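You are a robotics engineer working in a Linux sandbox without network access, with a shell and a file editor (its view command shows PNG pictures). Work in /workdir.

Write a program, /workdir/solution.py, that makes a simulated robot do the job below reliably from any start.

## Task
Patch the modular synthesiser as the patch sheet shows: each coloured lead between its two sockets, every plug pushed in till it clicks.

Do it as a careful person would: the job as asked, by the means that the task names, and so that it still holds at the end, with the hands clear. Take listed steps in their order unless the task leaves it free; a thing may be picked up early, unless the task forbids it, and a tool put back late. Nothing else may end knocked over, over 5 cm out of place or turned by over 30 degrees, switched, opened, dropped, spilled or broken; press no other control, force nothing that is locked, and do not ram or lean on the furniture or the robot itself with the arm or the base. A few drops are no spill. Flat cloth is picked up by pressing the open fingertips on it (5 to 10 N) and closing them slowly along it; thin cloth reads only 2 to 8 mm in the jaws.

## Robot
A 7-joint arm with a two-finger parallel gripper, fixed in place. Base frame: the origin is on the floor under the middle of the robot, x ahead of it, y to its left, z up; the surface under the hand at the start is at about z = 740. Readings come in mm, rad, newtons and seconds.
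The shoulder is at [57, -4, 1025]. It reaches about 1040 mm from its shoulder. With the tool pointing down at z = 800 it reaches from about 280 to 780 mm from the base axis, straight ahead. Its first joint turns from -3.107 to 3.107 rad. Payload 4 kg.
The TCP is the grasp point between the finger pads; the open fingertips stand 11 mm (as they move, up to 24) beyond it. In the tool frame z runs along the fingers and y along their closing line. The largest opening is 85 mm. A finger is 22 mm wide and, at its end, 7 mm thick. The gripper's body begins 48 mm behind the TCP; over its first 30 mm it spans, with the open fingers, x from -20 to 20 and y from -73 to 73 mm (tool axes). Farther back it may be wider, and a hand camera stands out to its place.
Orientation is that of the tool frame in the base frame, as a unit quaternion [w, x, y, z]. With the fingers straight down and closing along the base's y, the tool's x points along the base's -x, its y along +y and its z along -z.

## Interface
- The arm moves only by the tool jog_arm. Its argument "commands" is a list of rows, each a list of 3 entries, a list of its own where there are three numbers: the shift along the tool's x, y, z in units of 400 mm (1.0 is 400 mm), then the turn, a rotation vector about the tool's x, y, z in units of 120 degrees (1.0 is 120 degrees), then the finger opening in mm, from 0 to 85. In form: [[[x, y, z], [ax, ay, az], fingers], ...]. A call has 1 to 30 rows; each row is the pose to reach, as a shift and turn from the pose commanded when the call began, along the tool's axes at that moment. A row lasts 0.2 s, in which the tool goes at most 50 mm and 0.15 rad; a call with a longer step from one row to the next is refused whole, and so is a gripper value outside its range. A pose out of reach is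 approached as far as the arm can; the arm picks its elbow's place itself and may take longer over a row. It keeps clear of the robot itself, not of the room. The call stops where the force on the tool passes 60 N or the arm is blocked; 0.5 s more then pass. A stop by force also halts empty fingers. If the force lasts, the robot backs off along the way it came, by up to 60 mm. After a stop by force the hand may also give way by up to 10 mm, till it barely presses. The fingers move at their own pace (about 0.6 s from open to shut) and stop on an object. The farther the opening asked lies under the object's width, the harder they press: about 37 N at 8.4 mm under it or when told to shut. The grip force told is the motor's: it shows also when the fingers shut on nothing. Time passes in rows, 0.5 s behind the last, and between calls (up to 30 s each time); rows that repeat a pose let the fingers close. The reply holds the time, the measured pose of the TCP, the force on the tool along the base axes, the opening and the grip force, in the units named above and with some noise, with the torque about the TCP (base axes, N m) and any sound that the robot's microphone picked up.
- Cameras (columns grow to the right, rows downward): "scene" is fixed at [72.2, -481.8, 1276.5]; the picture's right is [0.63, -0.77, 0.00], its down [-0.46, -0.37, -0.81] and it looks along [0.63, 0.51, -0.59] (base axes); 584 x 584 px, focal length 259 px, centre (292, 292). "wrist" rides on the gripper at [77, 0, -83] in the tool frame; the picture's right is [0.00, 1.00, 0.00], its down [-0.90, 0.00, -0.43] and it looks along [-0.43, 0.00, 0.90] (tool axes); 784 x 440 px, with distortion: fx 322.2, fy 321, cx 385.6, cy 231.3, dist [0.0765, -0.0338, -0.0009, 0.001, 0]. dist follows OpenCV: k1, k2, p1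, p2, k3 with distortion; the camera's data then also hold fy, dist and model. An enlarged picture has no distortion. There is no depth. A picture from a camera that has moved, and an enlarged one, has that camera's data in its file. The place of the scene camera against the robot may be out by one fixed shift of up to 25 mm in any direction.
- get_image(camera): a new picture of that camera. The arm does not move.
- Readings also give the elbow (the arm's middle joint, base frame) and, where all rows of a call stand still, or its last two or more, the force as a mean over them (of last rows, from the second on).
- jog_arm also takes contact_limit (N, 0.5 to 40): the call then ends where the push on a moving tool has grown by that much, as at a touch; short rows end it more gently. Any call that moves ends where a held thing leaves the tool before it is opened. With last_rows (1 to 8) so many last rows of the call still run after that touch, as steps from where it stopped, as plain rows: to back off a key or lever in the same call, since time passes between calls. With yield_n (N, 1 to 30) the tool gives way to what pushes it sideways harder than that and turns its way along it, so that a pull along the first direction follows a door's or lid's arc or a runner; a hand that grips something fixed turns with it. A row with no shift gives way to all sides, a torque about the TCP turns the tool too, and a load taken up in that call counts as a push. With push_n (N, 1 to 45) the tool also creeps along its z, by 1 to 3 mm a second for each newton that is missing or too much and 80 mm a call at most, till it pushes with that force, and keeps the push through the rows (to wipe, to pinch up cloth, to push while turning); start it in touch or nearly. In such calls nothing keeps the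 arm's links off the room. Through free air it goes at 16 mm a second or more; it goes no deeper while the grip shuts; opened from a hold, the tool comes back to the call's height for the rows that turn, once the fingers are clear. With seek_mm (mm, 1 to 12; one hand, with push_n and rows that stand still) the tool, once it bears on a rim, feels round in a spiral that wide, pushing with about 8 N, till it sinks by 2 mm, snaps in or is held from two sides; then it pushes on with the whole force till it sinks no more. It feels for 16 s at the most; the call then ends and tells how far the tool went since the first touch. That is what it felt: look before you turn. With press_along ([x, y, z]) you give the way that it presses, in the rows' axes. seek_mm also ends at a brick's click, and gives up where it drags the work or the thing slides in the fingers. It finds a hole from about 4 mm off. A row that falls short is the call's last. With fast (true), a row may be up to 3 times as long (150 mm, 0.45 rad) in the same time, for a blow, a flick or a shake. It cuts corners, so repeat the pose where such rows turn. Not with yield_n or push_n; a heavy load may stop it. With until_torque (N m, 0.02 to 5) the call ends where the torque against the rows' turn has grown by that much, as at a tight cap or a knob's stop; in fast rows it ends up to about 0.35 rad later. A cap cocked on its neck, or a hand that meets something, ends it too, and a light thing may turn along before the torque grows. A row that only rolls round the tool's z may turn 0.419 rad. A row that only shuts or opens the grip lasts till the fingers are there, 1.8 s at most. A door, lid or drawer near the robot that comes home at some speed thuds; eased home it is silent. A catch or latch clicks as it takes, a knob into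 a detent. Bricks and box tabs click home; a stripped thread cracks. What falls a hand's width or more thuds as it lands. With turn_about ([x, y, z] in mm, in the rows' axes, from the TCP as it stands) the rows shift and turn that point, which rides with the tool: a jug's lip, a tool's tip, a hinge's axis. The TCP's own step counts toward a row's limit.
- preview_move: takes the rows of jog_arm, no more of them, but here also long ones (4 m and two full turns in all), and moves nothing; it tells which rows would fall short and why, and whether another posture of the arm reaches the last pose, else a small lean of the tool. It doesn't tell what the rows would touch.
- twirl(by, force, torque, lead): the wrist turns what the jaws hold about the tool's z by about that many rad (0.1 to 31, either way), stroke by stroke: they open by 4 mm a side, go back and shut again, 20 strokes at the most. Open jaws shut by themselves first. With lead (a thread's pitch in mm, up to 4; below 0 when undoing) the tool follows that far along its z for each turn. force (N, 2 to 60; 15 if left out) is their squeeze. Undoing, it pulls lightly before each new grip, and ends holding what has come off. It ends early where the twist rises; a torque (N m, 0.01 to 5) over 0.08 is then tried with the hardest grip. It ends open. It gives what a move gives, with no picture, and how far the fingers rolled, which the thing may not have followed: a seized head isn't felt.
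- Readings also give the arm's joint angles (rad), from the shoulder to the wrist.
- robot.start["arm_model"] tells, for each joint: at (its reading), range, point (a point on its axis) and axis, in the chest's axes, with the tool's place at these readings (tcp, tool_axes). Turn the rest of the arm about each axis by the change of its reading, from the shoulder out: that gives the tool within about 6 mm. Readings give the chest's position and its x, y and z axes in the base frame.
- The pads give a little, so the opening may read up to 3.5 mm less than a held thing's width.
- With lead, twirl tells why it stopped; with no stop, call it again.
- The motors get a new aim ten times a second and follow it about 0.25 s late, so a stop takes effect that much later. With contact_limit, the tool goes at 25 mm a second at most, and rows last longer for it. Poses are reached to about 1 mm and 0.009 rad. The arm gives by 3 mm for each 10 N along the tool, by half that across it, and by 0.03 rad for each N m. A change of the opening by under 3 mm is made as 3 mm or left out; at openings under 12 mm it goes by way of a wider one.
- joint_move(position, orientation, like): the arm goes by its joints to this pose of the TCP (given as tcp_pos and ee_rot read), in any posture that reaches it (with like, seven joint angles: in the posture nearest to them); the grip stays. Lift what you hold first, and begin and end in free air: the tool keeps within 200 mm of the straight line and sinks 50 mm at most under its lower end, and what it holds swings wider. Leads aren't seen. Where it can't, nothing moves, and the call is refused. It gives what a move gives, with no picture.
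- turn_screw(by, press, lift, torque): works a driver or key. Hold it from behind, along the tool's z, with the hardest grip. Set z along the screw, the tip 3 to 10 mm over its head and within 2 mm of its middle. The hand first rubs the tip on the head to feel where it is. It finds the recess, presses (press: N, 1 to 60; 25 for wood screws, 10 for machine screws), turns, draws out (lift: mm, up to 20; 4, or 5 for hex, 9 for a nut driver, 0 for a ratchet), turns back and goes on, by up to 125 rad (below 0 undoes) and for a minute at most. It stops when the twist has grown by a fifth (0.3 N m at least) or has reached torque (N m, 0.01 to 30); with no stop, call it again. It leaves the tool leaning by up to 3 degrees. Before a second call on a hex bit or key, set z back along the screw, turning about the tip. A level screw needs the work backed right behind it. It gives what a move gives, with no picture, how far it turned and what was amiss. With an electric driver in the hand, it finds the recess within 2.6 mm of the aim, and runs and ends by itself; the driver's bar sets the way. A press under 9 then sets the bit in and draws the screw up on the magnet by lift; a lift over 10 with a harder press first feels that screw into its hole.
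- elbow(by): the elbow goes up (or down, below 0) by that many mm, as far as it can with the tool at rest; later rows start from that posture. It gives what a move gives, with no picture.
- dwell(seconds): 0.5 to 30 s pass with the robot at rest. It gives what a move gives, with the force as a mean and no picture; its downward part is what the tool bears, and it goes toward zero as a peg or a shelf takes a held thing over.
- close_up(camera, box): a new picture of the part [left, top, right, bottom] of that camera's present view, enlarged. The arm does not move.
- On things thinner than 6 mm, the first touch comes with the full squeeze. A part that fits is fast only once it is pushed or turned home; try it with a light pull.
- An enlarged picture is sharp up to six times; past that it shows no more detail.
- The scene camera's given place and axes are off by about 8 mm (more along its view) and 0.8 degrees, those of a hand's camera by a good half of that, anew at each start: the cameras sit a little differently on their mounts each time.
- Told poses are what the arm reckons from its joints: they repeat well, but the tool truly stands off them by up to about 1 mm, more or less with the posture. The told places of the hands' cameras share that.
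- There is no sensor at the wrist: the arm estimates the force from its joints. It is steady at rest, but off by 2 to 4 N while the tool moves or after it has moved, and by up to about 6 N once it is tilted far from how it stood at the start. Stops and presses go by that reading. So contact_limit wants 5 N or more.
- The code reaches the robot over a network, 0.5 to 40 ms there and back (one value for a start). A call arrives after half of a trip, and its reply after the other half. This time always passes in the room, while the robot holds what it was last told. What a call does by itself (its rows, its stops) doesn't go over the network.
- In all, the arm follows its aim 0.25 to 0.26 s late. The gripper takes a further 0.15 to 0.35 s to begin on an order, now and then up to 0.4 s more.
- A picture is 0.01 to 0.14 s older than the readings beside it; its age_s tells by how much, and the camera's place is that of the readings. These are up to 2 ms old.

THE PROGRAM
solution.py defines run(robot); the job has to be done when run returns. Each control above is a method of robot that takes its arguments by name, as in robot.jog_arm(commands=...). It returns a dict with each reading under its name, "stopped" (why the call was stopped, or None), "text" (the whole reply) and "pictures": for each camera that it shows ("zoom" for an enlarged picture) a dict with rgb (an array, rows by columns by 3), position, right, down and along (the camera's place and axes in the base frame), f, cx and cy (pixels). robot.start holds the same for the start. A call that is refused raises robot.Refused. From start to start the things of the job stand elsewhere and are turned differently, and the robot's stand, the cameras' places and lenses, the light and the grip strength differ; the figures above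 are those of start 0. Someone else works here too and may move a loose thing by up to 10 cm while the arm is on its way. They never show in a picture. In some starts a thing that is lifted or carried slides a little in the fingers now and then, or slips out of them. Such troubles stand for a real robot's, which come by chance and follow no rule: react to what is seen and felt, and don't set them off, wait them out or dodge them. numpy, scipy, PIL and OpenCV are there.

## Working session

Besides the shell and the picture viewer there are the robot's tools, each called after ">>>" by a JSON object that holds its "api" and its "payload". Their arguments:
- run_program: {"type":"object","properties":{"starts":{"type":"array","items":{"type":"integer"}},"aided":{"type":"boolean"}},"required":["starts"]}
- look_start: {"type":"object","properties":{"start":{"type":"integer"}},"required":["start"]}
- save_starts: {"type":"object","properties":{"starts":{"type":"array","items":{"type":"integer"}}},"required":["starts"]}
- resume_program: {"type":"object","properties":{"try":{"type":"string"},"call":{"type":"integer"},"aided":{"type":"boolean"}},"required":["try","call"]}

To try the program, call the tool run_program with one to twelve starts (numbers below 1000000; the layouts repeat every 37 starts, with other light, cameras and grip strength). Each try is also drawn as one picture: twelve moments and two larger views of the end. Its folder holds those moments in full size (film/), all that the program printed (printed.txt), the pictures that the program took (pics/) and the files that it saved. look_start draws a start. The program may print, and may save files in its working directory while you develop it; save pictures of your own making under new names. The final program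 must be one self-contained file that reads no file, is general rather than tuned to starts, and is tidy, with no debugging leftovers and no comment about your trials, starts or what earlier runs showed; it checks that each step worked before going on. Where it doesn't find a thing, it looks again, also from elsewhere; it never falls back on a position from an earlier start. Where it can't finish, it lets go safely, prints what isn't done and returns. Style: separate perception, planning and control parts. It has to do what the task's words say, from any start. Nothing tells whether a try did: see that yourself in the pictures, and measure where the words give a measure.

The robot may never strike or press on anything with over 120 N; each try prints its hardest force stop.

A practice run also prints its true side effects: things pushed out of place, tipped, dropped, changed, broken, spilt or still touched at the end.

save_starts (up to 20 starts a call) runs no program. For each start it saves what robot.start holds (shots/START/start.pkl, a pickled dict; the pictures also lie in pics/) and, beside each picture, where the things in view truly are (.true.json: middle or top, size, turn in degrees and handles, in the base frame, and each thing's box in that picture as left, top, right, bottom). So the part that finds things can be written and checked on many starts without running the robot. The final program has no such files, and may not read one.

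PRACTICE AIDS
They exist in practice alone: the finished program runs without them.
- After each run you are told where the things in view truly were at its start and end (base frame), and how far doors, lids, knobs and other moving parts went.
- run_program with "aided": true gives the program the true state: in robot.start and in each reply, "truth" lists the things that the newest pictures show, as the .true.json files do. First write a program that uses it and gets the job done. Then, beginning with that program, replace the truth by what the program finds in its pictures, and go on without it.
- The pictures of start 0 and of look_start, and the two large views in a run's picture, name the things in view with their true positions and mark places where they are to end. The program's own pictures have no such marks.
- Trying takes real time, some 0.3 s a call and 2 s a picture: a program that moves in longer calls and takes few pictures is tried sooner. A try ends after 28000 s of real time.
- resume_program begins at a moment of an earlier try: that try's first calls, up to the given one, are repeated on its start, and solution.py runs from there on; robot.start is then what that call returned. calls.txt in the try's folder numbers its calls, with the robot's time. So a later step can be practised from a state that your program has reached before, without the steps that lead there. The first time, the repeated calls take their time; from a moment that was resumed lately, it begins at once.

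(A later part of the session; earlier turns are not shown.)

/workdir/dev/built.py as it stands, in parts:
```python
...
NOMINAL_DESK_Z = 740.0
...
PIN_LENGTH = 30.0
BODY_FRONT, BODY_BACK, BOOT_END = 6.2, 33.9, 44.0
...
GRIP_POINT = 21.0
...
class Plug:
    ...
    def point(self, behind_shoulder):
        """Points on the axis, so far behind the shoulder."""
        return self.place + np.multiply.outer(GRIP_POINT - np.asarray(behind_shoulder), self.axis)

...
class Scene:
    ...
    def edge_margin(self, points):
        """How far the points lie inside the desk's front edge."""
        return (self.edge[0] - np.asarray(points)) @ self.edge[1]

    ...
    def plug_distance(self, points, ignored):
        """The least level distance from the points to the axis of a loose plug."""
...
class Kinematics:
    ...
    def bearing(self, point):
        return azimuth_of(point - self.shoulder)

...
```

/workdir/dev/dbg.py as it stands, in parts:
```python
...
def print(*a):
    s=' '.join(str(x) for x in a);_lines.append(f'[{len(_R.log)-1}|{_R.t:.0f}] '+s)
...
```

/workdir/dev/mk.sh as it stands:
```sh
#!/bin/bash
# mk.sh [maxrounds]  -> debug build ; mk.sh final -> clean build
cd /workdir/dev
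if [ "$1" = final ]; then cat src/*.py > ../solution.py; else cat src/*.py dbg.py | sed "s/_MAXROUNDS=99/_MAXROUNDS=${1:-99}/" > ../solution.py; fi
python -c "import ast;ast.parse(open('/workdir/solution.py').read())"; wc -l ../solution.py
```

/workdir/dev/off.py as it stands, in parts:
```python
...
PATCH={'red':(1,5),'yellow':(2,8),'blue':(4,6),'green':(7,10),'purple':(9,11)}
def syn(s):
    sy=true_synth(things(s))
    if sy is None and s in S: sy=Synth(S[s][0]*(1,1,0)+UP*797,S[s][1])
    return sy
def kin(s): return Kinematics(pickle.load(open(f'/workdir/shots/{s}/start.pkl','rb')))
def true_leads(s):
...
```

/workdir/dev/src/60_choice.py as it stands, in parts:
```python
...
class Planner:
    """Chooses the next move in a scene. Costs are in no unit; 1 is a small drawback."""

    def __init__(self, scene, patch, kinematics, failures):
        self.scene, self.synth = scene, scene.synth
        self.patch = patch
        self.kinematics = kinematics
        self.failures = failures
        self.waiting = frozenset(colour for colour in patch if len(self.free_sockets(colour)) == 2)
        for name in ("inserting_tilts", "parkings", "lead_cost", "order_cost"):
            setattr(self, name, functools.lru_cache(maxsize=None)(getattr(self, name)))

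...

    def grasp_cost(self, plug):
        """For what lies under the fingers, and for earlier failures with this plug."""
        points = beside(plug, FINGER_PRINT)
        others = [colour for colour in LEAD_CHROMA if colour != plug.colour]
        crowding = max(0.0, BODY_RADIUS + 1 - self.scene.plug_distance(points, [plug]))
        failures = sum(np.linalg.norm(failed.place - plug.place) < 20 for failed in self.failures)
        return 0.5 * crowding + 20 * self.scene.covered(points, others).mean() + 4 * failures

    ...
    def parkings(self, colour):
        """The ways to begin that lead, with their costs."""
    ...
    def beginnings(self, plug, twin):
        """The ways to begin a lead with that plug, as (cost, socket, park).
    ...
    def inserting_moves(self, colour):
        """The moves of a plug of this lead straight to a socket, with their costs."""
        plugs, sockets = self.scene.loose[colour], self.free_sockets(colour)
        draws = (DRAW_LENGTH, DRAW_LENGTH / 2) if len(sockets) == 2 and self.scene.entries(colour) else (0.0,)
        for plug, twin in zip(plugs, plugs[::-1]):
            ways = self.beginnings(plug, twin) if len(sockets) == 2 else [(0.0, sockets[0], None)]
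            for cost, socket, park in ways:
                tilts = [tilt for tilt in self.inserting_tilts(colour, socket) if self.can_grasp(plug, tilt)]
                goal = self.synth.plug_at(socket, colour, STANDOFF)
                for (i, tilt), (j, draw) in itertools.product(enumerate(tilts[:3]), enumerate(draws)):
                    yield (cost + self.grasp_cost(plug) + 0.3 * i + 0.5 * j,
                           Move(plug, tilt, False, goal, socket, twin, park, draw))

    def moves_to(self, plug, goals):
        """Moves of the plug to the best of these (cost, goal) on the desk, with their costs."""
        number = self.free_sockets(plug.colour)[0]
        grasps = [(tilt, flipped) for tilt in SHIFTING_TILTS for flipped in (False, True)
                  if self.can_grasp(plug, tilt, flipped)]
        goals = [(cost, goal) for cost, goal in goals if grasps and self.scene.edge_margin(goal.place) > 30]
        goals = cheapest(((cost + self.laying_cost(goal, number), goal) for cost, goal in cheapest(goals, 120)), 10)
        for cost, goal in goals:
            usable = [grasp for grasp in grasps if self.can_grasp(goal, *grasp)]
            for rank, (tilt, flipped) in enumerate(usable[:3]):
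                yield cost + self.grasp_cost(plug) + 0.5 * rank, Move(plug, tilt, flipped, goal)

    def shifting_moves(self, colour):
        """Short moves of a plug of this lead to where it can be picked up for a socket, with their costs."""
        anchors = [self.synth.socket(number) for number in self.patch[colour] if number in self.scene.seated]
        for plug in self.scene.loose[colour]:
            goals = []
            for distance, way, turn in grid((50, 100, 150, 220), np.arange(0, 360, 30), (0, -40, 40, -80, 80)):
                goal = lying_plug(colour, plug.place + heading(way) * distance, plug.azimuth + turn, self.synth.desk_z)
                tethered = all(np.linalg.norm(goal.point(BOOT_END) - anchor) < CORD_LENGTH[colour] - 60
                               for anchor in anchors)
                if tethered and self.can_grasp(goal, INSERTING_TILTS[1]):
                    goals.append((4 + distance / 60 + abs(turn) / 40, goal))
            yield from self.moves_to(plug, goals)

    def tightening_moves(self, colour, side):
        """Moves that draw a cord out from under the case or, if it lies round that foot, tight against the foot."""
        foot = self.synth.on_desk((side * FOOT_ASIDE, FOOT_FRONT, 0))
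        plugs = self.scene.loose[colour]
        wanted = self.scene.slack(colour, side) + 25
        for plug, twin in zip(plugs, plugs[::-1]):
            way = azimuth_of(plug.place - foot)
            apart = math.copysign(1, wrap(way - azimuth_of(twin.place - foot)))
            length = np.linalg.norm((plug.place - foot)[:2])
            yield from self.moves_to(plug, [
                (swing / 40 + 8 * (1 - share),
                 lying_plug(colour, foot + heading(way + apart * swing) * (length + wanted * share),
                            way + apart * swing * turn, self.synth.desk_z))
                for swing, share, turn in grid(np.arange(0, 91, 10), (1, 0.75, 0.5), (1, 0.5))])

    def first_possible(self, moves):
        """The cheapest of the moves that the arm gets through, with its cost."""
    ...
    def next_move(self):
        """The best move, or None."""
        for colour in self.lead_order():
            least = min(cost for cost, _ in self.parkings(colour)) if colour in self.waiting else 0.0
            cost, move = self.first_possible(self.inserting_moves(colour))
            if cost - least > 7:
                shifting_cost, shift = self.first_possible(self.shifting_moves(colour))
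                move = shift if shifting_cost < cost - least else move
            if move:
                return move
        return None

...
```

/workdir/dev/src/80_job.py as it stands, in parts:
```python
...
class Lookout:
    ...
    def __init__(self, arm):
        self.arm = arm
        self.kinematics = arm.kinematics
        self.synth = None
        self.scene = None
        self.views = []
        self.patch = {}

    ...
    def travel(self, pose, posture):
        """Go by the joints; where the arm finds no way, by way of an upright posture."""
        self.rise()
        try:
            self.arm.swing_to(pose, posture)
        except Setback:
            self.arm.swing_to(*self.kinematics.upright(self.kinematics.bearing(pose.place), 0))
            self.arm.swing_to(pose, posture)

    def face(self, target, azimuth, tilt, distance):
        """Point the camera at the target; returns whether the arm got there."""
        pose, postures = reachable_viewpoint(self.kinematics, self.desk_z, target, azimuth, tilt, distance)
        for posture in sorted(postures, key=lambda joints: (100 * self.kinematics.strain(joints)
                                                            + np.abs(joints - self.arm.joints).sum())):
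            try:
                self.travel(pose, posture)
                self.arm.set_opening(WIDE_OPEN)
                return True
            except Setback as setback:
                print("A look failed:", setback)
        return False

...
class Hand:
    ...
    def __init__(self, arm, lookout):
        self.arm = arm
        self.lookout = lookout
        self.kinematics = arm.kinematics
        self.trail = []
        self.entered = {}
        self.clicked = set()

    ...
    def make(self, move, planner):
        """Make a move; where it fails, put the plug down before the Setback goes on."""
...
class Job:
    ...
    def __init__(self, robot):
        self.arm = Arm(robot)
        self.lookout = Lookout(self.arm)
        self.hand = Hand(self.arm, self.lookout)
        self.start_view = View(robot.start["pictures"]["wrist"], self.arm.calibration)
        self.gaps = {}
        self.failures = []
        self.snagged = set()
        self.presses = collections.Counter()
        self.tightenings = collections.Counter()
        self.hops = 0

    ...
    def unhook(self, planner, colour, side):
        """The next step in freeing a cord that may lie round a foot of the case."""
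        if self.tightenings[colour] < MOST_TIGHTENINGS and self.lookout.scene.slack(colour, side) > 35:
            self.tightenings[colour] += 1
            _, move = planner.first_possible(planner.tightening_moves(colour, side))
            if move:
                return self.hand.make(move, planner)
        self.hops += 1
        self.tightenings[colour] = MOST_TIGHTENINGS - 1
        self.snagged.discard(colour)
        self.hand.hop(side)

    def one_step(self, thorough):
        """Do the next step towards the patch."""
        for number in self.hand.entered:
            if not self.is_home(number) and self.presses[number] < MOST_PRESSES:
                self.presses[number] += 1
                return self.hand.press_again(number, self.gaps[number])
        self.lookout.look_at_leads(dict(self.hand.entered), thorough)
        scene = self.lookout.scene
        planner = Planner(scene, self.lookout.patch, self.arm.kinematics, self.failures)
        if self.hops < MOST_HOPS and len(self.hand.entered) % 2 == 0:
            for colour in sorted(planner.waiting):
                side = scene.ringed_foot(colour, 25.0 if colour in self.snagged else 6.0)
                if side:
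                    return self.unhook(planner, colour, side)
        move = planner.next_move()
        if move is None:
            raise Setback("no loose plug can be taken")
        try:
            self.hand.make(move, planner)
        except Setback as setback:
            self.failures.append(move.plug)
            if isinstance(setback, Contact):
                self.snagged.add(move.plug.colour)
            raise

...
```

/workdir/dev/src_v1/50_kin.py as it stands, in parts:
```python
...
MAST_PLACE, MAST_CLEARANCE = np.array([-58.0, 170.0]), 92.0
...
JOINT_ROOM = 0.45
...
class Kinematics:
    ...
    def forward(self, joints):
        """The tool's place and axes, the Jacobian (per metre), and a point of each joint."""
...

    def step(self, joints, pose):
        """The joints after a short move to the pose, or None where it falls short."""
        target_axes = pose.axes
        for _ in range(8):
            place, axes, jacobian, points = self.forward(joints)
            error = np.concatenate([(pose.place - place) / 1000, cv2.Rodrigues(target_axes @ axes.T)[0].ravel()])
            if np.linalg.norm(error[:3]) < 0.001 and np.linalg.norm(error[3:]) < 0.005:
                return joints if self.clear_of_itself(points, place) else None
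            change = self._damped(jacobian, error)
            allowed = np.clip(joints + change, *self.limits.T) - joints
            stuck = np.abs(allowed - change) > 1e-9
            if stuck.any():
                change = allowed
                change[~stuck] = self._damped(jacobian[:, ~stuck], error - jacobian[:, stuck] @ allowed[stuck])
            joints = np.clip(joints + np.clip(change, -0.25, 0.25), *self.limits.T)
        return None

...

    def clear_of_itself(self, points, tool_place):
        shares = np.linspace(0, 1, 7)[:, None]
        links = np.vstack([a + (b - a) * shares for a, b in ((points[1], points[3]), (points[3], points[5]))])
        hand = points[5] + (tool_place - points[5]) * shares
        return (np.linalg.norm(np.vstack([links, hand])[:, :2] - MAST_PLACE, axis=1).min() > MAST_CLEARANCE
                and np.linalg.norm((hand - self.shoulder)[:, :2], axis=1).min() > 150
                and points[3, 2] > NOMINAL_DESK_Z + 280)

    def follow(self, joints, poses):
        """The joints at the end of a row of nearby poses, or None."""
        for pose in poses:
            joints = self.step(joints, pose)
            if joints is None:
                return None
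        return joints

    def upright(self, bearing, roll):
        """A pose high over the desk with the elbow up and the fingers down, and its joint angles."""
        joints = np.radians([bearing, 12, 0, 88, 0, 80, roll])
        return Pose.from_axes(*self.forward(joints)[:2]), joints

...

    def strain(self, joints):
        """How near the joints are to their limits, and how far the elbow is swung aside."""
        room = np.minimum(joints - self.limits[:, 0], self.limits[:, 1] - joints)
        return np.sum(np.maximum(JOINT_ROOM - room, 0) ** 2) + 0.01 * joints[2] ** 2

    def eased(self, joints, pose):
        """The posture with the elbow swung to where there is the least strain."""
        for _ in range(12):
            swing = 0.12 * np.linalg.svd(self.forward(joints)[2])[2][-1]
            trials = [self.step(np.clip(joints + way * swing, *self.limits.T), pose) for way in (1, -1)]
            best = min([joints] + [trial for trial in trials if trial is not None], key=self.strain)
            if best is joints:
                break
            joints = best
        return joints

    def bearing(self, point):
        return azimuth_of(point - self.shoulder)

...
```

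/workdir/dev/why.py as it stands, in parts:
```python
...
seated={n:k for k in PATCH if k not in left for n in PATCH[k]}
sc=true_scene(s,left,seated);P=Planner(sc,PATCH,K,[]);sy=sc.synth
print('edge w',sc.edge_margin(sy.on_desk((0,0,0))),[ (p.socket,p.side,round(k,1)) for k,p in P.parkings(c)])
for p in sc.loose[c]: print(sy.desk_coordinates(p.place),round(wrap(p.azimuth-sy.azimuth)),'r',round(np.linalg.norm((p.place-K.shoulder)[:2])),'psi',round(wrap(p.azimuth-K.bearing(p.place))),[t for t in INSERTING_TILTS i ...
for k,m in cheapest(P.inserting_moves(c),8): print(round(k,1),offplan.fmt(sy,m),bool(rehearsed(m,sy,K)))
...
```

```bash
cd /workdir/dev; python - <<'E'
from off import *
for s in range(37):
    K=kin(s);L=true_leads(s);sy=syn(s)
    print(s,f'az{sy.azimuth:.0f}' if sy else 'nosynth',' '.join(f"{c[0]}:"+','.join(f'{K.bearing(p.place):.0f}/{np.linalg.norm((p.place-K.shoulder)[:2]):.0f}' for p in L[c]) for c in ('yellow','purple') if c in L),'missing',[c for c in PATCH if c not in L],end=' | ' if s%2==0 else '\n')
E
rm -f o.png; python - <<'E'
import cv2,numpy as np
ims=[cv2.imread(f'/workdir/shots/{s}/pics/000_scene.png') for s in (14,34,36)]
cv2.imwrite('/workdir/dev/o.png',np.hstack(ims))
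E
```

```text
0 az9 y:43/711,40/675 p:-30/663,-32/704 missing [] | 1 az42 y:96/747,96/702 p:17/675,13/686 missing []
2 az38 y:92/703,87/683 p:11/652,9/695 missing [] | 3 az55 y:85/693,83/652 p:11/688,7/692 missing []
4 az45 y:85/725,82/699 p:7/695,9/656 missing [] | 5 az2 y:53/686,51/643 p:-35/444,-38/483 missing []
6 az48 y:97/698,97/740 p:18/571,16/612 missing ['green'] | 7 az47 y:81/787,80/745 p:15/696,12/705 missing []
8 az30 y:90/685,86/667 p:7/571,2/582 missing [] | 9 az43 y:88/658,86/621 p:8/670,7/713 missing []
10 az-42 y:2/591,-2/560 p:-90/614,-94/624 missing [] | 11 az39 y:100/711,100/666 p:8/456,3/471 missing []
12 az54 y:87/735,84/703 p:16/562,12/573 missing [] | 13 az-9 y:47/535,45/493 p:-52/574,-55/612 missing []
14 az47 y:100/755,99/713 p:20/568,18/608 missing [] | 15 az43 y:95/599,98/637 p:10/563,8/600 missing []
16 az35 y:97/729,96/688 p:22/547,20/586 missing [] | 17 az18 y:50/651,46/623 p:-28/625,-32/637 missing []
18 az-8 y:46/536,41/519 p:-58/501,-60/544 missing [] | 19 az1 y:48/588,45/559 p:-35/639,-39/649 missing []
20 az-12 y:59/700,59/654 p:-35/491,-41/498 missing [] | 21 az-3 y:54/577,50/554 p:-45/551,-49/583 missing []
22 az49 y:84/593,80/574 p:-7/576,-11/599 missing [] | 23 az51 y:90/622,89/578 p:12/705,8/714 missing []
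24 az10 y:65/641,64/596 p:-38/508,-43/523 missing [] | 25 az9 y:55/597,53/556 p:-41/533,-45/560 missing []
26 az46 y:84/680,81/657 p:6/706,3/726 missing [] | 27 az62 y:93/571,90/539 p:4/651,0/678 missing []
28 az44 y:88/642,85/616 p:1/576,-3/605 missing [] | 29 az13 y:54/559,50/532 p:-49/495,-51/537 missing []
30 az-10 y:51/579,49/538 p:-48/383,-52/418 missing [] | 31 az-5 y:60/576,56/549 p:-42/535,-47/550 missing []
32 az39 y:97/736,96/691 p:13/459,8/463 missing [] | 33 az-2 y:50/625,47/588 p:-45/465,-47/509 missing []
34 nosynth y:94/722,92/688 p:9/519,4/520 missing [] | 35 az-7 y:51/570,48/534 p:-54/544,-56/587 missing []
36 nosynth y:86/680,84/638 p:5/721,1/726 missing [] | 
```

View /workdir/dev/o.png

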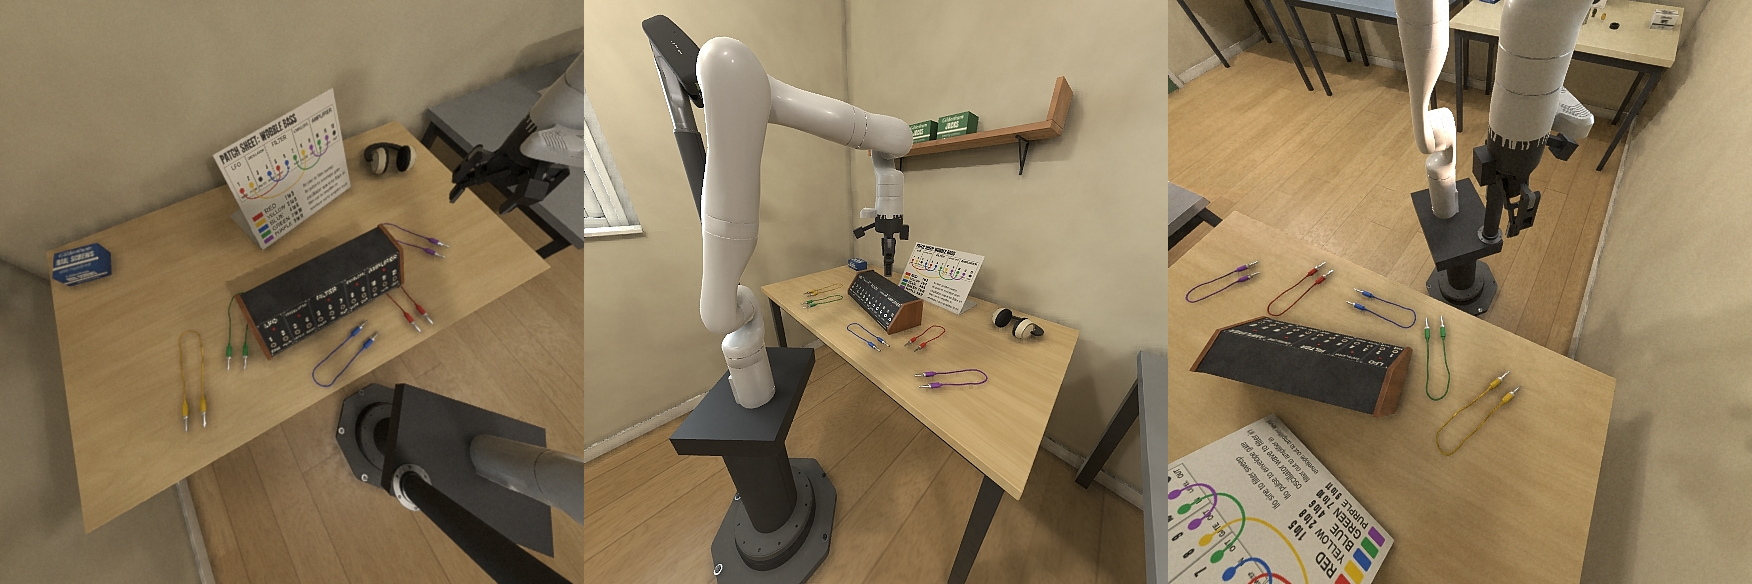

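```bash
cd /workdir/dev; python - <<'E'
def sub(f,a,b):
    s=open(f).read();assert s.count(a)==1,(f,a,s.count(a));open(f,'w').write(s.replace(a,b))
f='src/50_kin.py'
sub(f,'''    def step(self, joints, pose):
        """The joints after a short move to the pose, or None where it falls short."""
''','''    def step(self, joints, pose):
        """The joints after a short move to the pose, the elbow giving way to the mast; None where it falls short."""
        joints = self._solve(joints, pose)
        if joints is None or self.clear_of_itself(joints):
            return joints
        return next(filter(self.clear_of_itself, self._swung(joints, pose, 0.2)), None)

    def _swung(self, joints, pose, angle):
        """The postures in that pose with the elbow swung a little either way."""
        swing = angle * np.linalg.svd(self.forward(joints)[2])[2][-1]
        trials = [self._solve(np.clip(joints + way * swing, *self.limits.T), pose) for way in (1, -1)]
        return [trial for trial in trials if trial is not None]

    def _solve(self, joints, pose):
''')
sub(f,"            place, axes, jacobian, points = self.forward(joints)\n","            place, axes, jacobian, _ = self.forward(joints)\n")
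sub(f,"return joints if self.clear_of_itself(points, place) else None","return joints")
s=open(f).read()
i=s.index('    def clear_of_itself');j=s.index('    def follow')
s=s[:i]+'''    def clearances(self, joints):
        """By how much the arm keeps clear of the mast, the hand of the shoulder, and the elbow of the desk."""
        place, _, _, points = self.forward(joints)
        shares = np.linspace(0, 1, 7)[:, None]
        links = [a + (b - a) * shares for a, b in ((points[1], points[3]), (points[3], points[5]), (points[5], place))]
        return (np.linalg.norm(np.vstack(links)[:, :2] - MAST_PLACE, axis=1).min() - MAST_CLEARANCE,
                np.linalg.norm((links[2] - self.shoulder)[:, :2], axis=1).min() - 150,
                points[3, 2] - NOMINAL_DESK_Z - 280)

    def clear_of_itself(self, joints):
        return min(self.clearances(joints)) > 0

'''+s[j:]
i=s.index('    def strain');j=s.index('    def bearing')
s=s[:i]+'''    def strain(self, joints):
        """How near the joints are to their limits and the arm to the mast, and how far the elbow is swung aside."""
        room = np.minimum(joints - self.limits[:, 0], self.limits[:, 1] - joints)
        return (np.sum(np.maximum(JOINT_ROOM - room, 0) ** 2) + 0.01 * joints[2] ** 2
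                + (max(0.0, 30 - self.clearances(joints)[0]) / 100) ** 2)

    def eased(self, joints, pose):
        """The posture with the elbow swung to where there is the least strain."""
        for _ in range(12):
            best = min([joints, *filter(self.clear_of_itself, self._swung(joints, pose, 0.12))], key=self.strain)
            if best is joints:
                break
            joints = best
        return joints

'''+s[j:]
s=s.replace("joints = np.radians([bearing, 12, 0, 88, 0, 80, roll])","joints = np.radians([min(bearing, 85), 12, 0, 88, 0, 80, roll])")
open(f,'w').write(s)
f='src/60_choice.py'
sub(f,'''    def grasp_cost(self, plug):
        """For what lies under the fingers, and for earlier failures with this plug."""''','''    def grasp_cost(self, plug, per_failure):
        """For what lies under the fingers, and for earlier failures with this plug."""''')
sub(f,".mean() + 4 * failures",".mean() + per_failure * failures")
sub(f,"yield (cost + self.grasp_cost(plug) + 0.3","yield (cost + self.grasp_cost(plug, 4.0) + 0.3")
sub(f,"yield cost + self.grasp_cost(plug) + 0.5 * rank","yield cost + self.grasp_cost(plug, 2.0) + 0.5 * rank")
sub(f,"if cost - least > 7:","if cost - least > 11:")
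sub('why.py','P.grasp_cost(p)','P.grasp_cost(p,4)')
E
(python offplan.py $(seq 0 2 36) > a.txt &  python offplan.py $(seq 1 2 35) > b.txt; wait); cat a.txt b.txt | cut -c1-230
```

```text
0 b(-54,127,-109)t18>4R/-251 g(-171,114,154)t18>7Rd130/-154 y(-416,20,160)t0>(-377,51)/0 r(245,193,134)t18>5R/-134 p(351,80,-158)t18>9R/-202 [3s]
2 b(-49,162,-118)t18>6L/118 g(-303,168,-160)t18>7R/160 y(-381,131,166)t0>(-302,192)/0 r(304,73,-170)t18>5Ld130/170 p(431,4,-137)t18>9R/-223 [1s]
4 b(149,199,-104)t18>6L/104 g(-335,155,-168)t18>7L/168 y(-397,41,-176)t0>(-327,112)/0 r(323,162,166)t18>5R/-166 p(455,52,-138)t18>9R/-222 [3s]
6 b(29,122,-88)t18>6L/88 r(267,101,171)t18>5L/189 y(-425,13,142)t22>2R/218 p(425,-44,-146)t18>9R/-214 [1s]
8 b(71,177,-100)t18>4R/100 g(-244,157,-169)t18>7R/169 p(466,28,168)t18>9R/-168 y(-357,174,-146)t0>(-271,224)/0 r(318,66,-152)t18>5Ld130/152 [1s]
10 b(136,122,-89)t18>4R/89 g(-181,93,-147)t14>7Rd130/-213 p(466,116,144)t14>9R/-144 y(-431,75,179)t18>8L/181 r(309,32,-158)t0>(356,47)/0 [3s]
12 b(54,170,-83)t27>6L/83 r(201,154,159)t27>5Rd130/-159 y(-382,36,167)t0>(-294,158)/40 g(-332,-48,166)t14f>(-317,102)/0 p(358,220,154)t27>9R/-154 [2s]
14 RING r(184,112,-178)t14>(175,278)/-5 slack141 hop[0] b(35,115,-77)t18>6L/77 r(184,112,-178)t18>5Ld130/178 y(-428,37,164)t0>(-332,66)/0 g(-315,-56,153)t0>(-344,39)/0 p(428,-55,-147)t18>9R/-213 [2s]
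16 b(136,85,-66)t18>4R/66 g(-181,163,159)t18>7Rd130/201 y(-347,162,176)t0>(-247,170)/0 r(247,106,170)t18>5L/190 p(410,-68,-137)t18>9R/137 [1s]
18 RING r(243,103,-165)t0>(471,-34)/82 slack140 hop[0] b(92,97,-70)t14>4R/70 g(-246,133,155)t18>7Ld130/205 r(243,103,-165)t14>5Ld65/165 p(437,65,-162)t18>9R/-198 y(-424,86,-150)t18>2L/150 [3s]
20 p(486,-39,163)t18>11L/197 g(-153,188,177)t18>10Ld130/183 b(81,173,-45)t18>6L/45 y(-415,173,165)t18>8L/195 r(279,94,-180)t18>5L/180 [1s]
22 r(236,214,171)t18>1Rd130/-171 b(181,102,-78)t18>4R/78 y(-394,30,-171)t18>2L/171 g(-212,89,170)t0>(-250,122)/0 p(465,214,151)t18>9R/-151 [2s]
24 b(89,149,-73)t14f>(98,100)/-40 r(310,56,-171)t18>1Rd130/-189 g(-358,-41,161)t18>7L/199 p(465,81,148)t18>9R/-148 y(-476,29,152)t18>2L/208 [3s]
26 b(-8,83,-79)t22>4R/-281 g(-265,201,176)t27>7Ld130/184 y(-437,86,-174)t0>(-341,113)/0 r(246,98,143)t0>(210,133)/0 p(389,85,164)t0>(244,121)/0 [2s]
28 RING r(206,114,-147)t0>(231,287)/-25 slack150 hop[0] b(68,98,-101)t18>6Ld130/101 g(-239,118,147)t18>7Ld130/213 y(-422,6,-173)t14>8L/173 r(206,114,-147)t18>5Ld130/147 p(462,53,176)t18>9R/-176 [2s]
30 b(168,150,-67)t0>(159,100)/0 g(-111,163,-172)t18>7Rd130/172 y(-418,167,176)t18>8L/184 r(324,41,-164)t18>5Ld130/164 p(365,138,-168)t18>9R/-192 [1s]
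32 b(24,147,-72)t18>6L/72 g(-306,40,-177)t14>7R/177 p(427,70,156)t18>9R/-156 y(-395,94,159)t18>2R/201 r(304,-67,-179)t22>5L/179 [1s]
1 b(-2,94,-115)t18>4Rd130/115 g(-188,100,-163)t14>7Rd130/163 y(-425,117,152)t14>2R/208 r(220,109,148)t18>5Ld130/212 p(431,-71,167)t0>(363,2)/0 [2s]
3 RING g(-198,139,165)t0>(-205,259)/12 slack96 hop[9] b(54,163,-135)t22>4R/-225 g(-242,126,165)t22>7Ld130/195 y(-414,38,146)t22>8L/214 r(238,186,142)t22>5R/-142 p(376,122,139)t0>(253,208)/0 [4s]
5 b(89,190,-90)t18>6L/90 r(202,159,-144)t18>5Ld130/144 y(-374,84,160)t18>2R/200 g(-327,29,-178)t14>7R/178 p(423,133,-161)t18>9R/-199 [1s]
7 b(-12,169,-74)t18>6L/74 r(124,142,-179)t18>5Ld130/179 y(-388,-28,147)t14f>(-239,134)/0 g(-309,81,177)t0>(-275,118)/0 p(383,7,157)t0>(353,103)/0 [2s]
9 b(96,135,-94)t18>6L/94 g(-313,8,-173)t14>7L/173 p(424,-11,-143)t18>9R/-217 y(-424,78,168)t18>8L/192 r(308,-49,-167)t0>(338,47)/0 [2s]
11 RING g(-168,118,-172)t0>(-142,260)/2 slack119 hop[16] b(31,190,-108)t18>4R/108 g(-123,112,-172)t18>7Rd130/172 p(479,127,-172)t18>9R/-188 y(-380,180,161)t18>2R/199 r(333,81,153)t18>5L/207 [2s]
13 RING g(-232,146,174)t0>(-367,170)/-40 slack69 hop[0] b(134,114,-105)t18>4R/105 g(-232,146,174)t18>7Ld130/186 r(316,47,-165)t18>1Rd130/-195 p(457,-17,-169)t18>9R/-191 y(-422,109,167)t18>2L/193 [3s]
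15 RING g(-220,133,162)t0>(-246,249)/5 slack93 hop[0] b(-50,98,-49)t18>4R/49 g(-220,133,162)t18>7Rd130/198 p(407,8,-143)t18>9R/-217 y(-454,131,176)t18>8L/184 r(272,10,167)t-50>(306,-27)/0 [3s]
17 b(-3,166,-122)t18>4R/-238 r(201,213,178)t18>5Ld130/-178 y(-459,5,173)t14>2L/187 g(-349,-74,173)t0>(-328,24)/0 p(373,154,148)t14>9R/-148 [2s]
19 RING g(-197,99,-175)t0>(-473,79)/-79 slack168 hop[9] b(86,131,-113)t18>4R/113 g(-197,99,-175)t0>(-247,98)/0 y(-396,160,-173)t18>8L/173 r(286,78,-166)t18>5Ld130/166 p(412,37,155)t14>9R/-155 [2s]
21 b(-51,111,-104)t18>6Ld130/104 y(-493,143,-154)t18>8L/154 g(-333,183,166)t0>(-336,133)/0 r(307,185,152)t18>5R/-152 p(410,49,-179)t18>9R/-181 [3s]
23 RING g(-208,169,-169)t0>(-214,231)/-17 slack37 hop[9] b(0,120,-106)t18>4R/106 g(-208,169,-169)t18>7Ld130/169 y(-423,121,146)t18>8L/214 r(317,213,161)t18>5R/-161 p(418,60,149)t0>(302,154)/0 [3s]
25 b(10,133,-106)t18>6L/106 g(-272,112,-179)t18>7Ld130/179 p(463,81,165)t18>9R/-165 r(307,50,173)t18>1R/-173 y(-420,-1,159)t18>2L/201 [2s]
27 RING g(-255,109,138)t14>(-238,267)/32 slack120 hop[0] b(39,160,-142)t18>4Rd130/-218 g(-255,109,138)t18>7Ld130/222 y(-446,34,166)t18>8L/194 r(174,215,132)t18>5R/-132 p(407,179,155)t14>9R/-155 [3s]
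29 RING g(-254,78,143)t0>(-471,55)/-41 slack159 hop[0] b(79,157,-94)t18>4R/-266 y(-446,38,-176)t18>2L/176 g(-217,106,143)t18>7Rd130/-143 r(238,250,-174)t18>5R/-186 p(401,224,-177)t18>9R/-183 [2s]
31 RING r(191,108,178)t0>(-68,95)/-67 slack141 hop[0] b(8,143,-83)t18>4R/83 g(-134,163,-153)t18>7Rd130/153 y(-440,213,-152)t18>8L/152 r(191,108,178)t14>5Ld130/182 p(449,48,159)t18>9R/-159 [1s]
33 b(138,144,-82)t27>4R/-278 g(-316,122,165)t18>7Ld130/195 y(-371,25,176)t18>8L/184 r(350,54,-161)t18>5L/161 p(478,51,-147)t18>9R/-213 [1s]
35 b(43,84,-75)t18>4R/75 g(-268,143,-169)t18>7Ld130/169 r(269,74,168)t18>1Rd130/-168 p(489,-7,-163)t18>9R/-197 y(-440,73,-176)t18>2L/176 [2s]
```

```bash
cd /workdir/dev; python - <<'E'
def sub(f,a,b):
    s=open(f).read();assert s.count(a)==1,(f,a,s.count(a));open(f,'w').write(s.replace(a,b))
f='src/60_choice.py'
sub(f,"def __init__(self, scene, patch, kinematics, failures):","def __init__(self, scene, patch, kinematics, failures, shifts):")
sub(f,"        self.failures = failures\n","        self.failures = failures\n        self.shifts = shifts\n")
sub(f,'''        for plug in self.scene.loose[colour]:
            goals = []
''','''        plugs = self.scene.loose[colour]
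        for plug, twin in zip(plugs, plugs[::-1]):
            sequel = min(way[0] for way in self.beginnings(plug, twin)) if colour in self.waiting else 0.0
            goals = []
''')
sub(f,"goals.append((4 + distance / 60 + abs(turn) / 40, goal))","goals.append((3 + 3 * self.shifts[colour] + sequel + distance / 60 + abs(turn) / 40, goal))")
sub(f,'''            least = min(cost for cost, _ in self.parkings(colour)) if colour in self.waiting else 0.0
            cost, move = self.first_possible(self.inserting_moves(colour))
            if cost - least > 11:
                shifting_cost, shift = self.first_possible(self.shifting_moves(colour))
                move = shift if shifting_cost < cost - least else move
''','''            cost, move = self.first_possible(self.inserting_moves(colour))
            if cost > 4:
                shifting_cost, shift = self.first_possible(self.shifting_moves(colour))
                move = shift if shifting_cost < cost else move
''')
f='src/80_job.py'
sub(f,"self.arm.kinematics, self.failures)","self.arm.kinematics, self.failures, self.shifts)")
sub(f,"        self.snagged = set()\n","        self.snagged = set()\n        self.shifts = collections.Counter()\n")
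sub(f,'''        try:
            self.hand.make(move, planner)
        except Setback as setback:
            self.failures''','''        self.shifts[move.plug.colour] += move.socket is None
        try:
            self.hand.make(move, planner)
        except Setback as setback:
            self.failures''')
sub(f,'''        except Setback as setback:
            print("Setback:", setback)
            if self.arm.holds''','''        except Setback:
            if self.arm.holds''')
sub('offplan.py',"Planner(sc,PATCH,K,[])","Planner(sc,PATCH,K,[],collections.Counter())")
sub('why.py',"Planner(sc,PATCH,K,[])","Planner(sc,PATCH,K,[],collections.Counter())")
E
python offplan.py 0 13 21 25| cut -c1-230; ./mk.sh 24
```

```text
0 b(-54,127,-109)t18>4R/-251 g(-171,114,154)t18>7Rd130/-154 y(-459,5,160)t0>(-441,51)/-40 r(213,159,134)t0>(220,110)/0 p(351,80,-158)t18>9R/-202 [3s]
13 RING g(-232,146,174)t0>(-367,170)/-40 slack69 hop[0] b(134,114,-105)t18>4R/105 g(-185,151,174)t0>(-232,133)/0 r(272,59,-165)t0>(321,52)/0 p(457,-17,-169)t18>9R/-191 y(-422,109,167)t18>2L/193 [5s]
21 b(-51,111,-104)t18>6Ld130/104 y(-493,143,-154)t18>8L/154 g(-289,195,166)t0>(-291,145)/0 r(266,163,152)t0>(263,113)/0 p(410,49,-179)t18>9R/-181 [5s]
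25 b(10,133,-106)t18>6L/106 g(-272,112,-179)t18>7Ld130/179 p(463,81,165)t18>9R/-165 r(261,45,173)t0>(300,77)/0 y(-420,-1,159)t18>2L/201 [3s]
2322 ../solution.py
```

```bash
cd /workdir/dev; python - <<'E'
def sub(f,a,b):
    s=open(f).read();assert s.count(a)==1,(f,a,s.count(a));open(f,'w').write(s.replace(a,b))
f='src/60_choice.py'
sub(f,'''        goals = [(cost, goal) for cost, goal in goals if grasps and self.scene.edge_margin(goal.place) > 30]
''','''        goals = [(cost, goal) for cost, goal in goals if grasps and self.scene.edge_margin(goal.place) > 30
                 and self.scene.plug_distance(goal.point([-PIN_LENGTH, 0, GRIP_POINT, BOOT_END]), [plug]) > 32]
''')
E
python offplan.py 0 13 21 25| cut -c1-230; ./mk.sh 24
```

```text
0 b(-54,127,-109)t18>4R/-251 g(-171,114,154)t18>7Rd130/-154 y(-459,5,160)t0>(-491,43)/-80 r(213,159,134)t0>(220,110)/0 p(351,80,-158)t18>9R/-202 [2s]
13 RING g(-232,146,174)t0>(-437,16)/-45 slack69 hop[0] b(134,114,-105)t18>4R/105 g(-185,151,174)t0>(-279,115)/0 r(272,59,-165)t0>(371,44)/0 p(457,-17,-169)t18>9R/-191 y(-422,109,167)t18>2L/193 [4s]
21 b(-51,111,-104)t18>6Ld130/104 y(-493,143,-154)t18>8L/154 g(-289,195,166)t0>(-266,150)/0 r(266,163,152)t0>(263,113)/0 p(410,49,-179)t18>9R/-181 [4s]
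25 b(10,133,-106)t18>6L/106 g(-272,112,-179)t18>7Ld130/179 p(463,81,165)t18>9R/-165 r(261,45,173)t0>(245,144)/0 y(-420,-1,159)t18>2L/201 [3s]
2323 ../solution.py
```

>>> {"api": "run_program", "payload": {"starts": [13,0,14,1], "aided": true}}

```text
start 13: the program ran to its end; ended at 1147 s after 390 calls; force stops 0; side effects: none; picture: runs/015_start13/film.png
truly, at the start (base frame, mm): red synthesiser lead middle [473.0, -317.0, 743.0]; red synthesiser plug middle [353.0, -306.0, 747.0], turned -84.0 degrees; red synthesiser plug middle [358.0, -352.0, 747.0], turned -84.0 degrees; yellow synthesiser lead middle [530.0, 324.0, 743.0]; yellow synthesiser plug middle [414.0, 394.0, 747.0], turned -112.0 degrees; yellow synthesiser plug middle [397.0, 352.0, 747.0], turned -112.0 degrees; blue synthesiser lead middle [356.0, -56.0, 743.0]; blue synthesiser plug middle [287.0, -155.0, 747.0], turned -24.0 degrees; blue synthesiser plug middle [329.0, -173.0, 747.0], turned -24.0 degrees; green synthesiser lead middle [455.0, 157.0, 743.0]; green synthesiser plug middle [347.0, 210.0, 747.0], turned -105.0 degrees; green synthesiser plug middle [335.0, 165.0, 747.0], turned -105.0 degrees; purple synthesiser lead middle [517.0, -472.0, 743.0]; purple synthesiser plug middle [398.0, -454.0, 747.0], turned -88.0 degrees; purple synthesiser plug middle [399.0, -500.0, 747.0], turned -88.0 degrees; modular synthesiser middle [529.0, -55.0, 804.0], turned -99.0 degrees
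truly, at the end (base frame, mm): red synthesiser lead middle [422.0, 101.0, 837.0]; red synthesiser plug middle [532.0, 151.0, 800.0], turned 83.0 degrees; red synthesiser plug middle [497.0, 12.0, 800.0], turned 134.0 degrees; yellow synthesiser lead middle [407.0, 34.0, 832.0]; yellow synthesiser plug middle [523.0, 116.0, 800.0], turned 80.0 degrees; yellow synthesiser plug middle [471.0, -93.0, 801.0], turned 104.0 degrees; blue synthesiser lead middle [391.0, 35.0, 817.0]; blue synthesiser plug middle [488.0, -23.0, 800.0], turned 73.0 degrees; blue synthesiser plug middle [506.0, 47.0, 800.0], turned 106.0 degrees; green synthesiser lead middle [368.0, -101.0, 839.0]; green synthesiser plug middle [480.0, -58.0, 800.0], turned 85.0 degrees; green synthesiser plug middle [454.0, -163.0, 800.0], turned -138.0 degrees; purple synthesiser lead middle [346.0, -141.0, 832.0]; purple synthesiser plug middle [445.0, -198.0, 800.0], turned 52.0 degrees; purple synthesiser plug middle [462.0, -128.0, 800.0], turned 82.0 degrees; modular synthesiser middle [549.0, -57.0, 804.0], turned -104.0 degrees
[390|1147] Patched: red 1 to 5, yellow 2 to 8, blue 4 to 6, green 7 to 10, purple 9 to 11 | setbacks 0 | real 1316

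start 0: the program ran to its end; ended at 1453 s after 459 calls; force stops 0; side effects: none; picture: runs/015_start0/film.png
truly, at the start (base frame, mm): red synthesiser lead middle [598.0, -284.0, 743.0]; red synthesiser plug middle [524.0, -198.0, 747.0], turned -127.0 degrees; red synthesiser plug middle [496.0, -235.0, 747.0], turned -127.0 degrees; yellow synthesiser lead middle [696.0, 436.0, 743.0]; yellow synthesiser plug middle [569.0, 484.0, 747.0], turned -101.0 degrees; yellow synthesiser plug middle [561.0, 439.0, 747.0], turned -101.0 degrees; blue synthesiser lead middle [522.0, 169.0, 743.0]; blue synthesiser plug middle [478.0, 57.0, 747.0], turned -10.0 degrees; blue synthesiser plug middle [523.0, 48.0, 747.0], turned -10.0 degrees; green synthesiser lead middle [626.0, 171.0, 743.0]; green synthesiser plug middle [519.0, 227.0, 747.0], turned -106.0 degrees; green synthesiser plug middle [506.0, 183.0, 747.0], turned -107.0 degrees; purple synthesiser lead middle [736.0, -297.0, 743.0]; purple synthesiser plug middle [623.0, -338.0, 747.0], turned -59.0 degrees; purple synthesiser plug middle [646.0, -378.0, 747.0], turned -59.0 degrees; modular synthesiser middle [720.0, 38.0, 804.0], turned -81.0 degrees
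truly, at the end (base frame, mm): red synthesiser lead middle [549.0, 90.0, 850.0]; red synthesiser plug middle [590.0, -47.0, 765.0], turned 59.0 degrees; red synthesiser plug middle [622.0, 223.0, 800.0], turned -73.0 degrees; yellow synthesiser lead middle [696.0, 436.0, 743.0]; yellow synthesiser plug middle [569.0, 484.0, 747.0], turned -101.0 degrees; yellow synthesiser plug middle [561.0, 439.0, 747.0], turned -101.0 degrees; blue synthesiser lead middle [537.0, 61.0, 834.0]; blue synthesiser plug middle [651.0, 46.0, 800.0], turned 95.0 degrees; green synthesiser lead middle [563.0, -52.0, 803.0]; green synthesiser plug middle [674.0, -97.0, 800.0], turned 71.0 degrees; green synthesiser plug middle [657.0, 10.0, 800.0], turned 99.0 degrees; purple synthesiser lead middle [573.0, -117.0, 817.0]; purple synthesiser plug middle [668.0, -61.0, 800.0], turned 106.0 degrees; purple synthesiser plug middle [680.0, -132.0, 800.0], turned 156.0 degrees
[459|1453] Stopped, as round limit of the test. Not done: red in socket 5, yellow in socket 2, yellow in socket 8. | setbacks 15 | real 1347

start 14: the program ran to its end; ended at 329 s after 153 calls; force stops 0; side effects: none; picture: runs/015_start14/film.png
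truly, at the start (base frame, mm): red synthesiser lead middle [432.0, 294.0, 743.0]; red synthesiser plug middle [337.0, 221.0, 747.0], turned -41.0 degrees; red synthesiser plug middle [372.0, 191.0, 747.0], turned -41.0 degrees; yellow synthesiser lead middle [40.0, 786.0, 743.0]; yellow synthesiser plug middle [-86.0, 736.0, 747.0], turned -59.0 degrees; yellow synthesiser plug middle [-62.0, 697.0, 747.0], turned -59.0 degrees; blue synthesiser lead middle [156.0, 403.0, 743.0]; blue synthesiser plug middle [247.0, 324.0, 747.0], turned 60.0 degrees; blue synthesiser plug middle [270.0, 363.0, 747.0], turned 60.0 degrees; green synthesiser lead middle [202.0, 710.0, 743.0]; green synthesiser plug middle [83.0, 690.0, 747.0], turned -70.0 degrees; green synthesiser plug middle [99.0, 647.0, 747.0], turned -70.0 degrees; purple synthesiser lead middle [634.0, 294.0, 743.0]; purple synthesiser plug middle [591.0, 181.0, 747.0], turned -10.0 degrees; purple synthesiser plug middle [636.0, 173.0, 747.0], turned -10.0 degrees; modular synthesiser middle [330.0, 484.0, 804.0], turned -43.0 degrees
truly, at the end (base frame, mm): red synthesiser lead middle [490.0, 264.0, 744.0]; red synthesiser plug middle [330.0, 319.0, 748.0], turned -91.0 degrees; yellow synthesiser lead middle [40.0, 786.0, 743.0]; yellow synthesiser plug middle [-86.0, 736.0, 747.0], turned -59.0 degrees; yellow synthesiser plug middle [-62.0, 697.0, 747.0], turned -59.0 degrees; blue synthesiser lead middle [195.0, 393.0, 837.0]; blue synthesiser plug middle [288.0, 458.0, 804.0], turned 141.0 degrees; blue synthesiser plug middle [232.0, 503.0, 804.0], turned 175.0 degrees; green synthesiser lead middle [202.0, 710.0, 743.0]; green synthesiser plug middle [83.0, 690.0, 747.0], turned -70.0 degrees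; green synthesiser plug middle [99.0, 647.0, 747.0], turned -70.0 degrees; modular synthesiser middle [344.0, 499.0, 806.0], turned -39.0 degrees
[153|329] Stopped, as the synthesiser was not found. Not done: red in socket 1, red in socket 5, yellow in socket 2, yellow in socket 8, blue in socket 4, green in socket 7, green in socket 10, purple in socket 9, purple in socket 11. | setbacks 0 | real 319

start 1: the program ran to its end; ended at 1419 s after 501 calls; force stops 0; side effects: none; picture: runs/015_start1/film.png
truly, at the start (base frame, mm): red synthesiser lead middle [529.0, 269.0, 743.0]; red synthesiser plug middle [409.0, 271.0, 747.0], turned -80.0 degrees; red synthesiser plug middle [417.0, 226.0, 747.0], turned -80.0 degrees; yellow synthesiser lead middle [100.0, 750.0, 743.0]; yellow synthesiser plug middle [-35.0, 739.0, 747.0], turned -76.0 degrees; yellow synthesiser plug middle [-24.0, 695.0, 747.0], turned -76.0 degrees; blue synthesiser lead middle [240.0, 495.0, 743.0]; blue synthesiser plug middle [253.0, 375.0, 747.0], turned 17.0 degrees; blue synthesiser plug middle [296.0, 388.0, 747.0], turned 17.0 degrees; green synthesiser lead middle [196.0, 636.0, 743.0]; green synthesiser plug middle [115.0, 546.0, 747.0], turned -31.0 degrees; green synthesiser plug middle [155.0, 523.0, 747.0], turned -31.0 degrees; purple synthesiser lead middle [809.0, 224.0, 743.0]; purple synthesiser plug middle [694.0, 187.0, 747.0], turned -61.0 degrees; purple synthesiser plug middle [716.0, 147.0, 747.0], turned -61.0 degrees
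truly, at the end (base frame, mm): red synthesiser lead middle [233.0, 513.0, 813.0]; red synthesiser plug middle [329.0, 500.0, 800.0], turned 163.0 degrees; red synthesiser plug middle [227.0, 600.0, 800.0], turned 144.0 degrees; yellow synthesiser lead middle [302.0, 518.0, 828.0]; yellow synthesiser plug middle [250.0, 573.0, 803.0], turned 21.0 degrees; yellow synthesiser plug middle [406.0, 424.0, 800.0], turned 129.0 degrees; blue synthesiser lead middle [260.0, 416.0, 819.0]; blue synthesiser plug middle [355.0, 474.0, 800.0], turned 111.0 degrees; blue synthesiser plug middle [304.0, 525.0, 800.0], turned 133.0 degrees; green synthesiser lead middle [346.0, 332.0, 831.0]; green synthesiser plug middle [458.0, 373.0, 800.0], turned 125.0 degrees; green synthesiser plug middle [381.0, 449.0, 800.0], turned 135.0 degrees; purple synthesiser lead middle [382.0, 295.0, 832.0]; purple synthesiser plug middle [484.0, 348.0, 800.0], turned 109.0 degrees; purple synthesiser plug middle [432.0, 399.0, 800.0], turned 141.0 degrees; modular synthesiser middle [415.0, 509.0, 804.0], turned -44.0 degrees
[500|1419] Patched: red 1 to 5, yellow 2 to 8, blue 4 to 6, green 7 to 10, purple 9 to 11 | setbacks 2 | real 1751
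```

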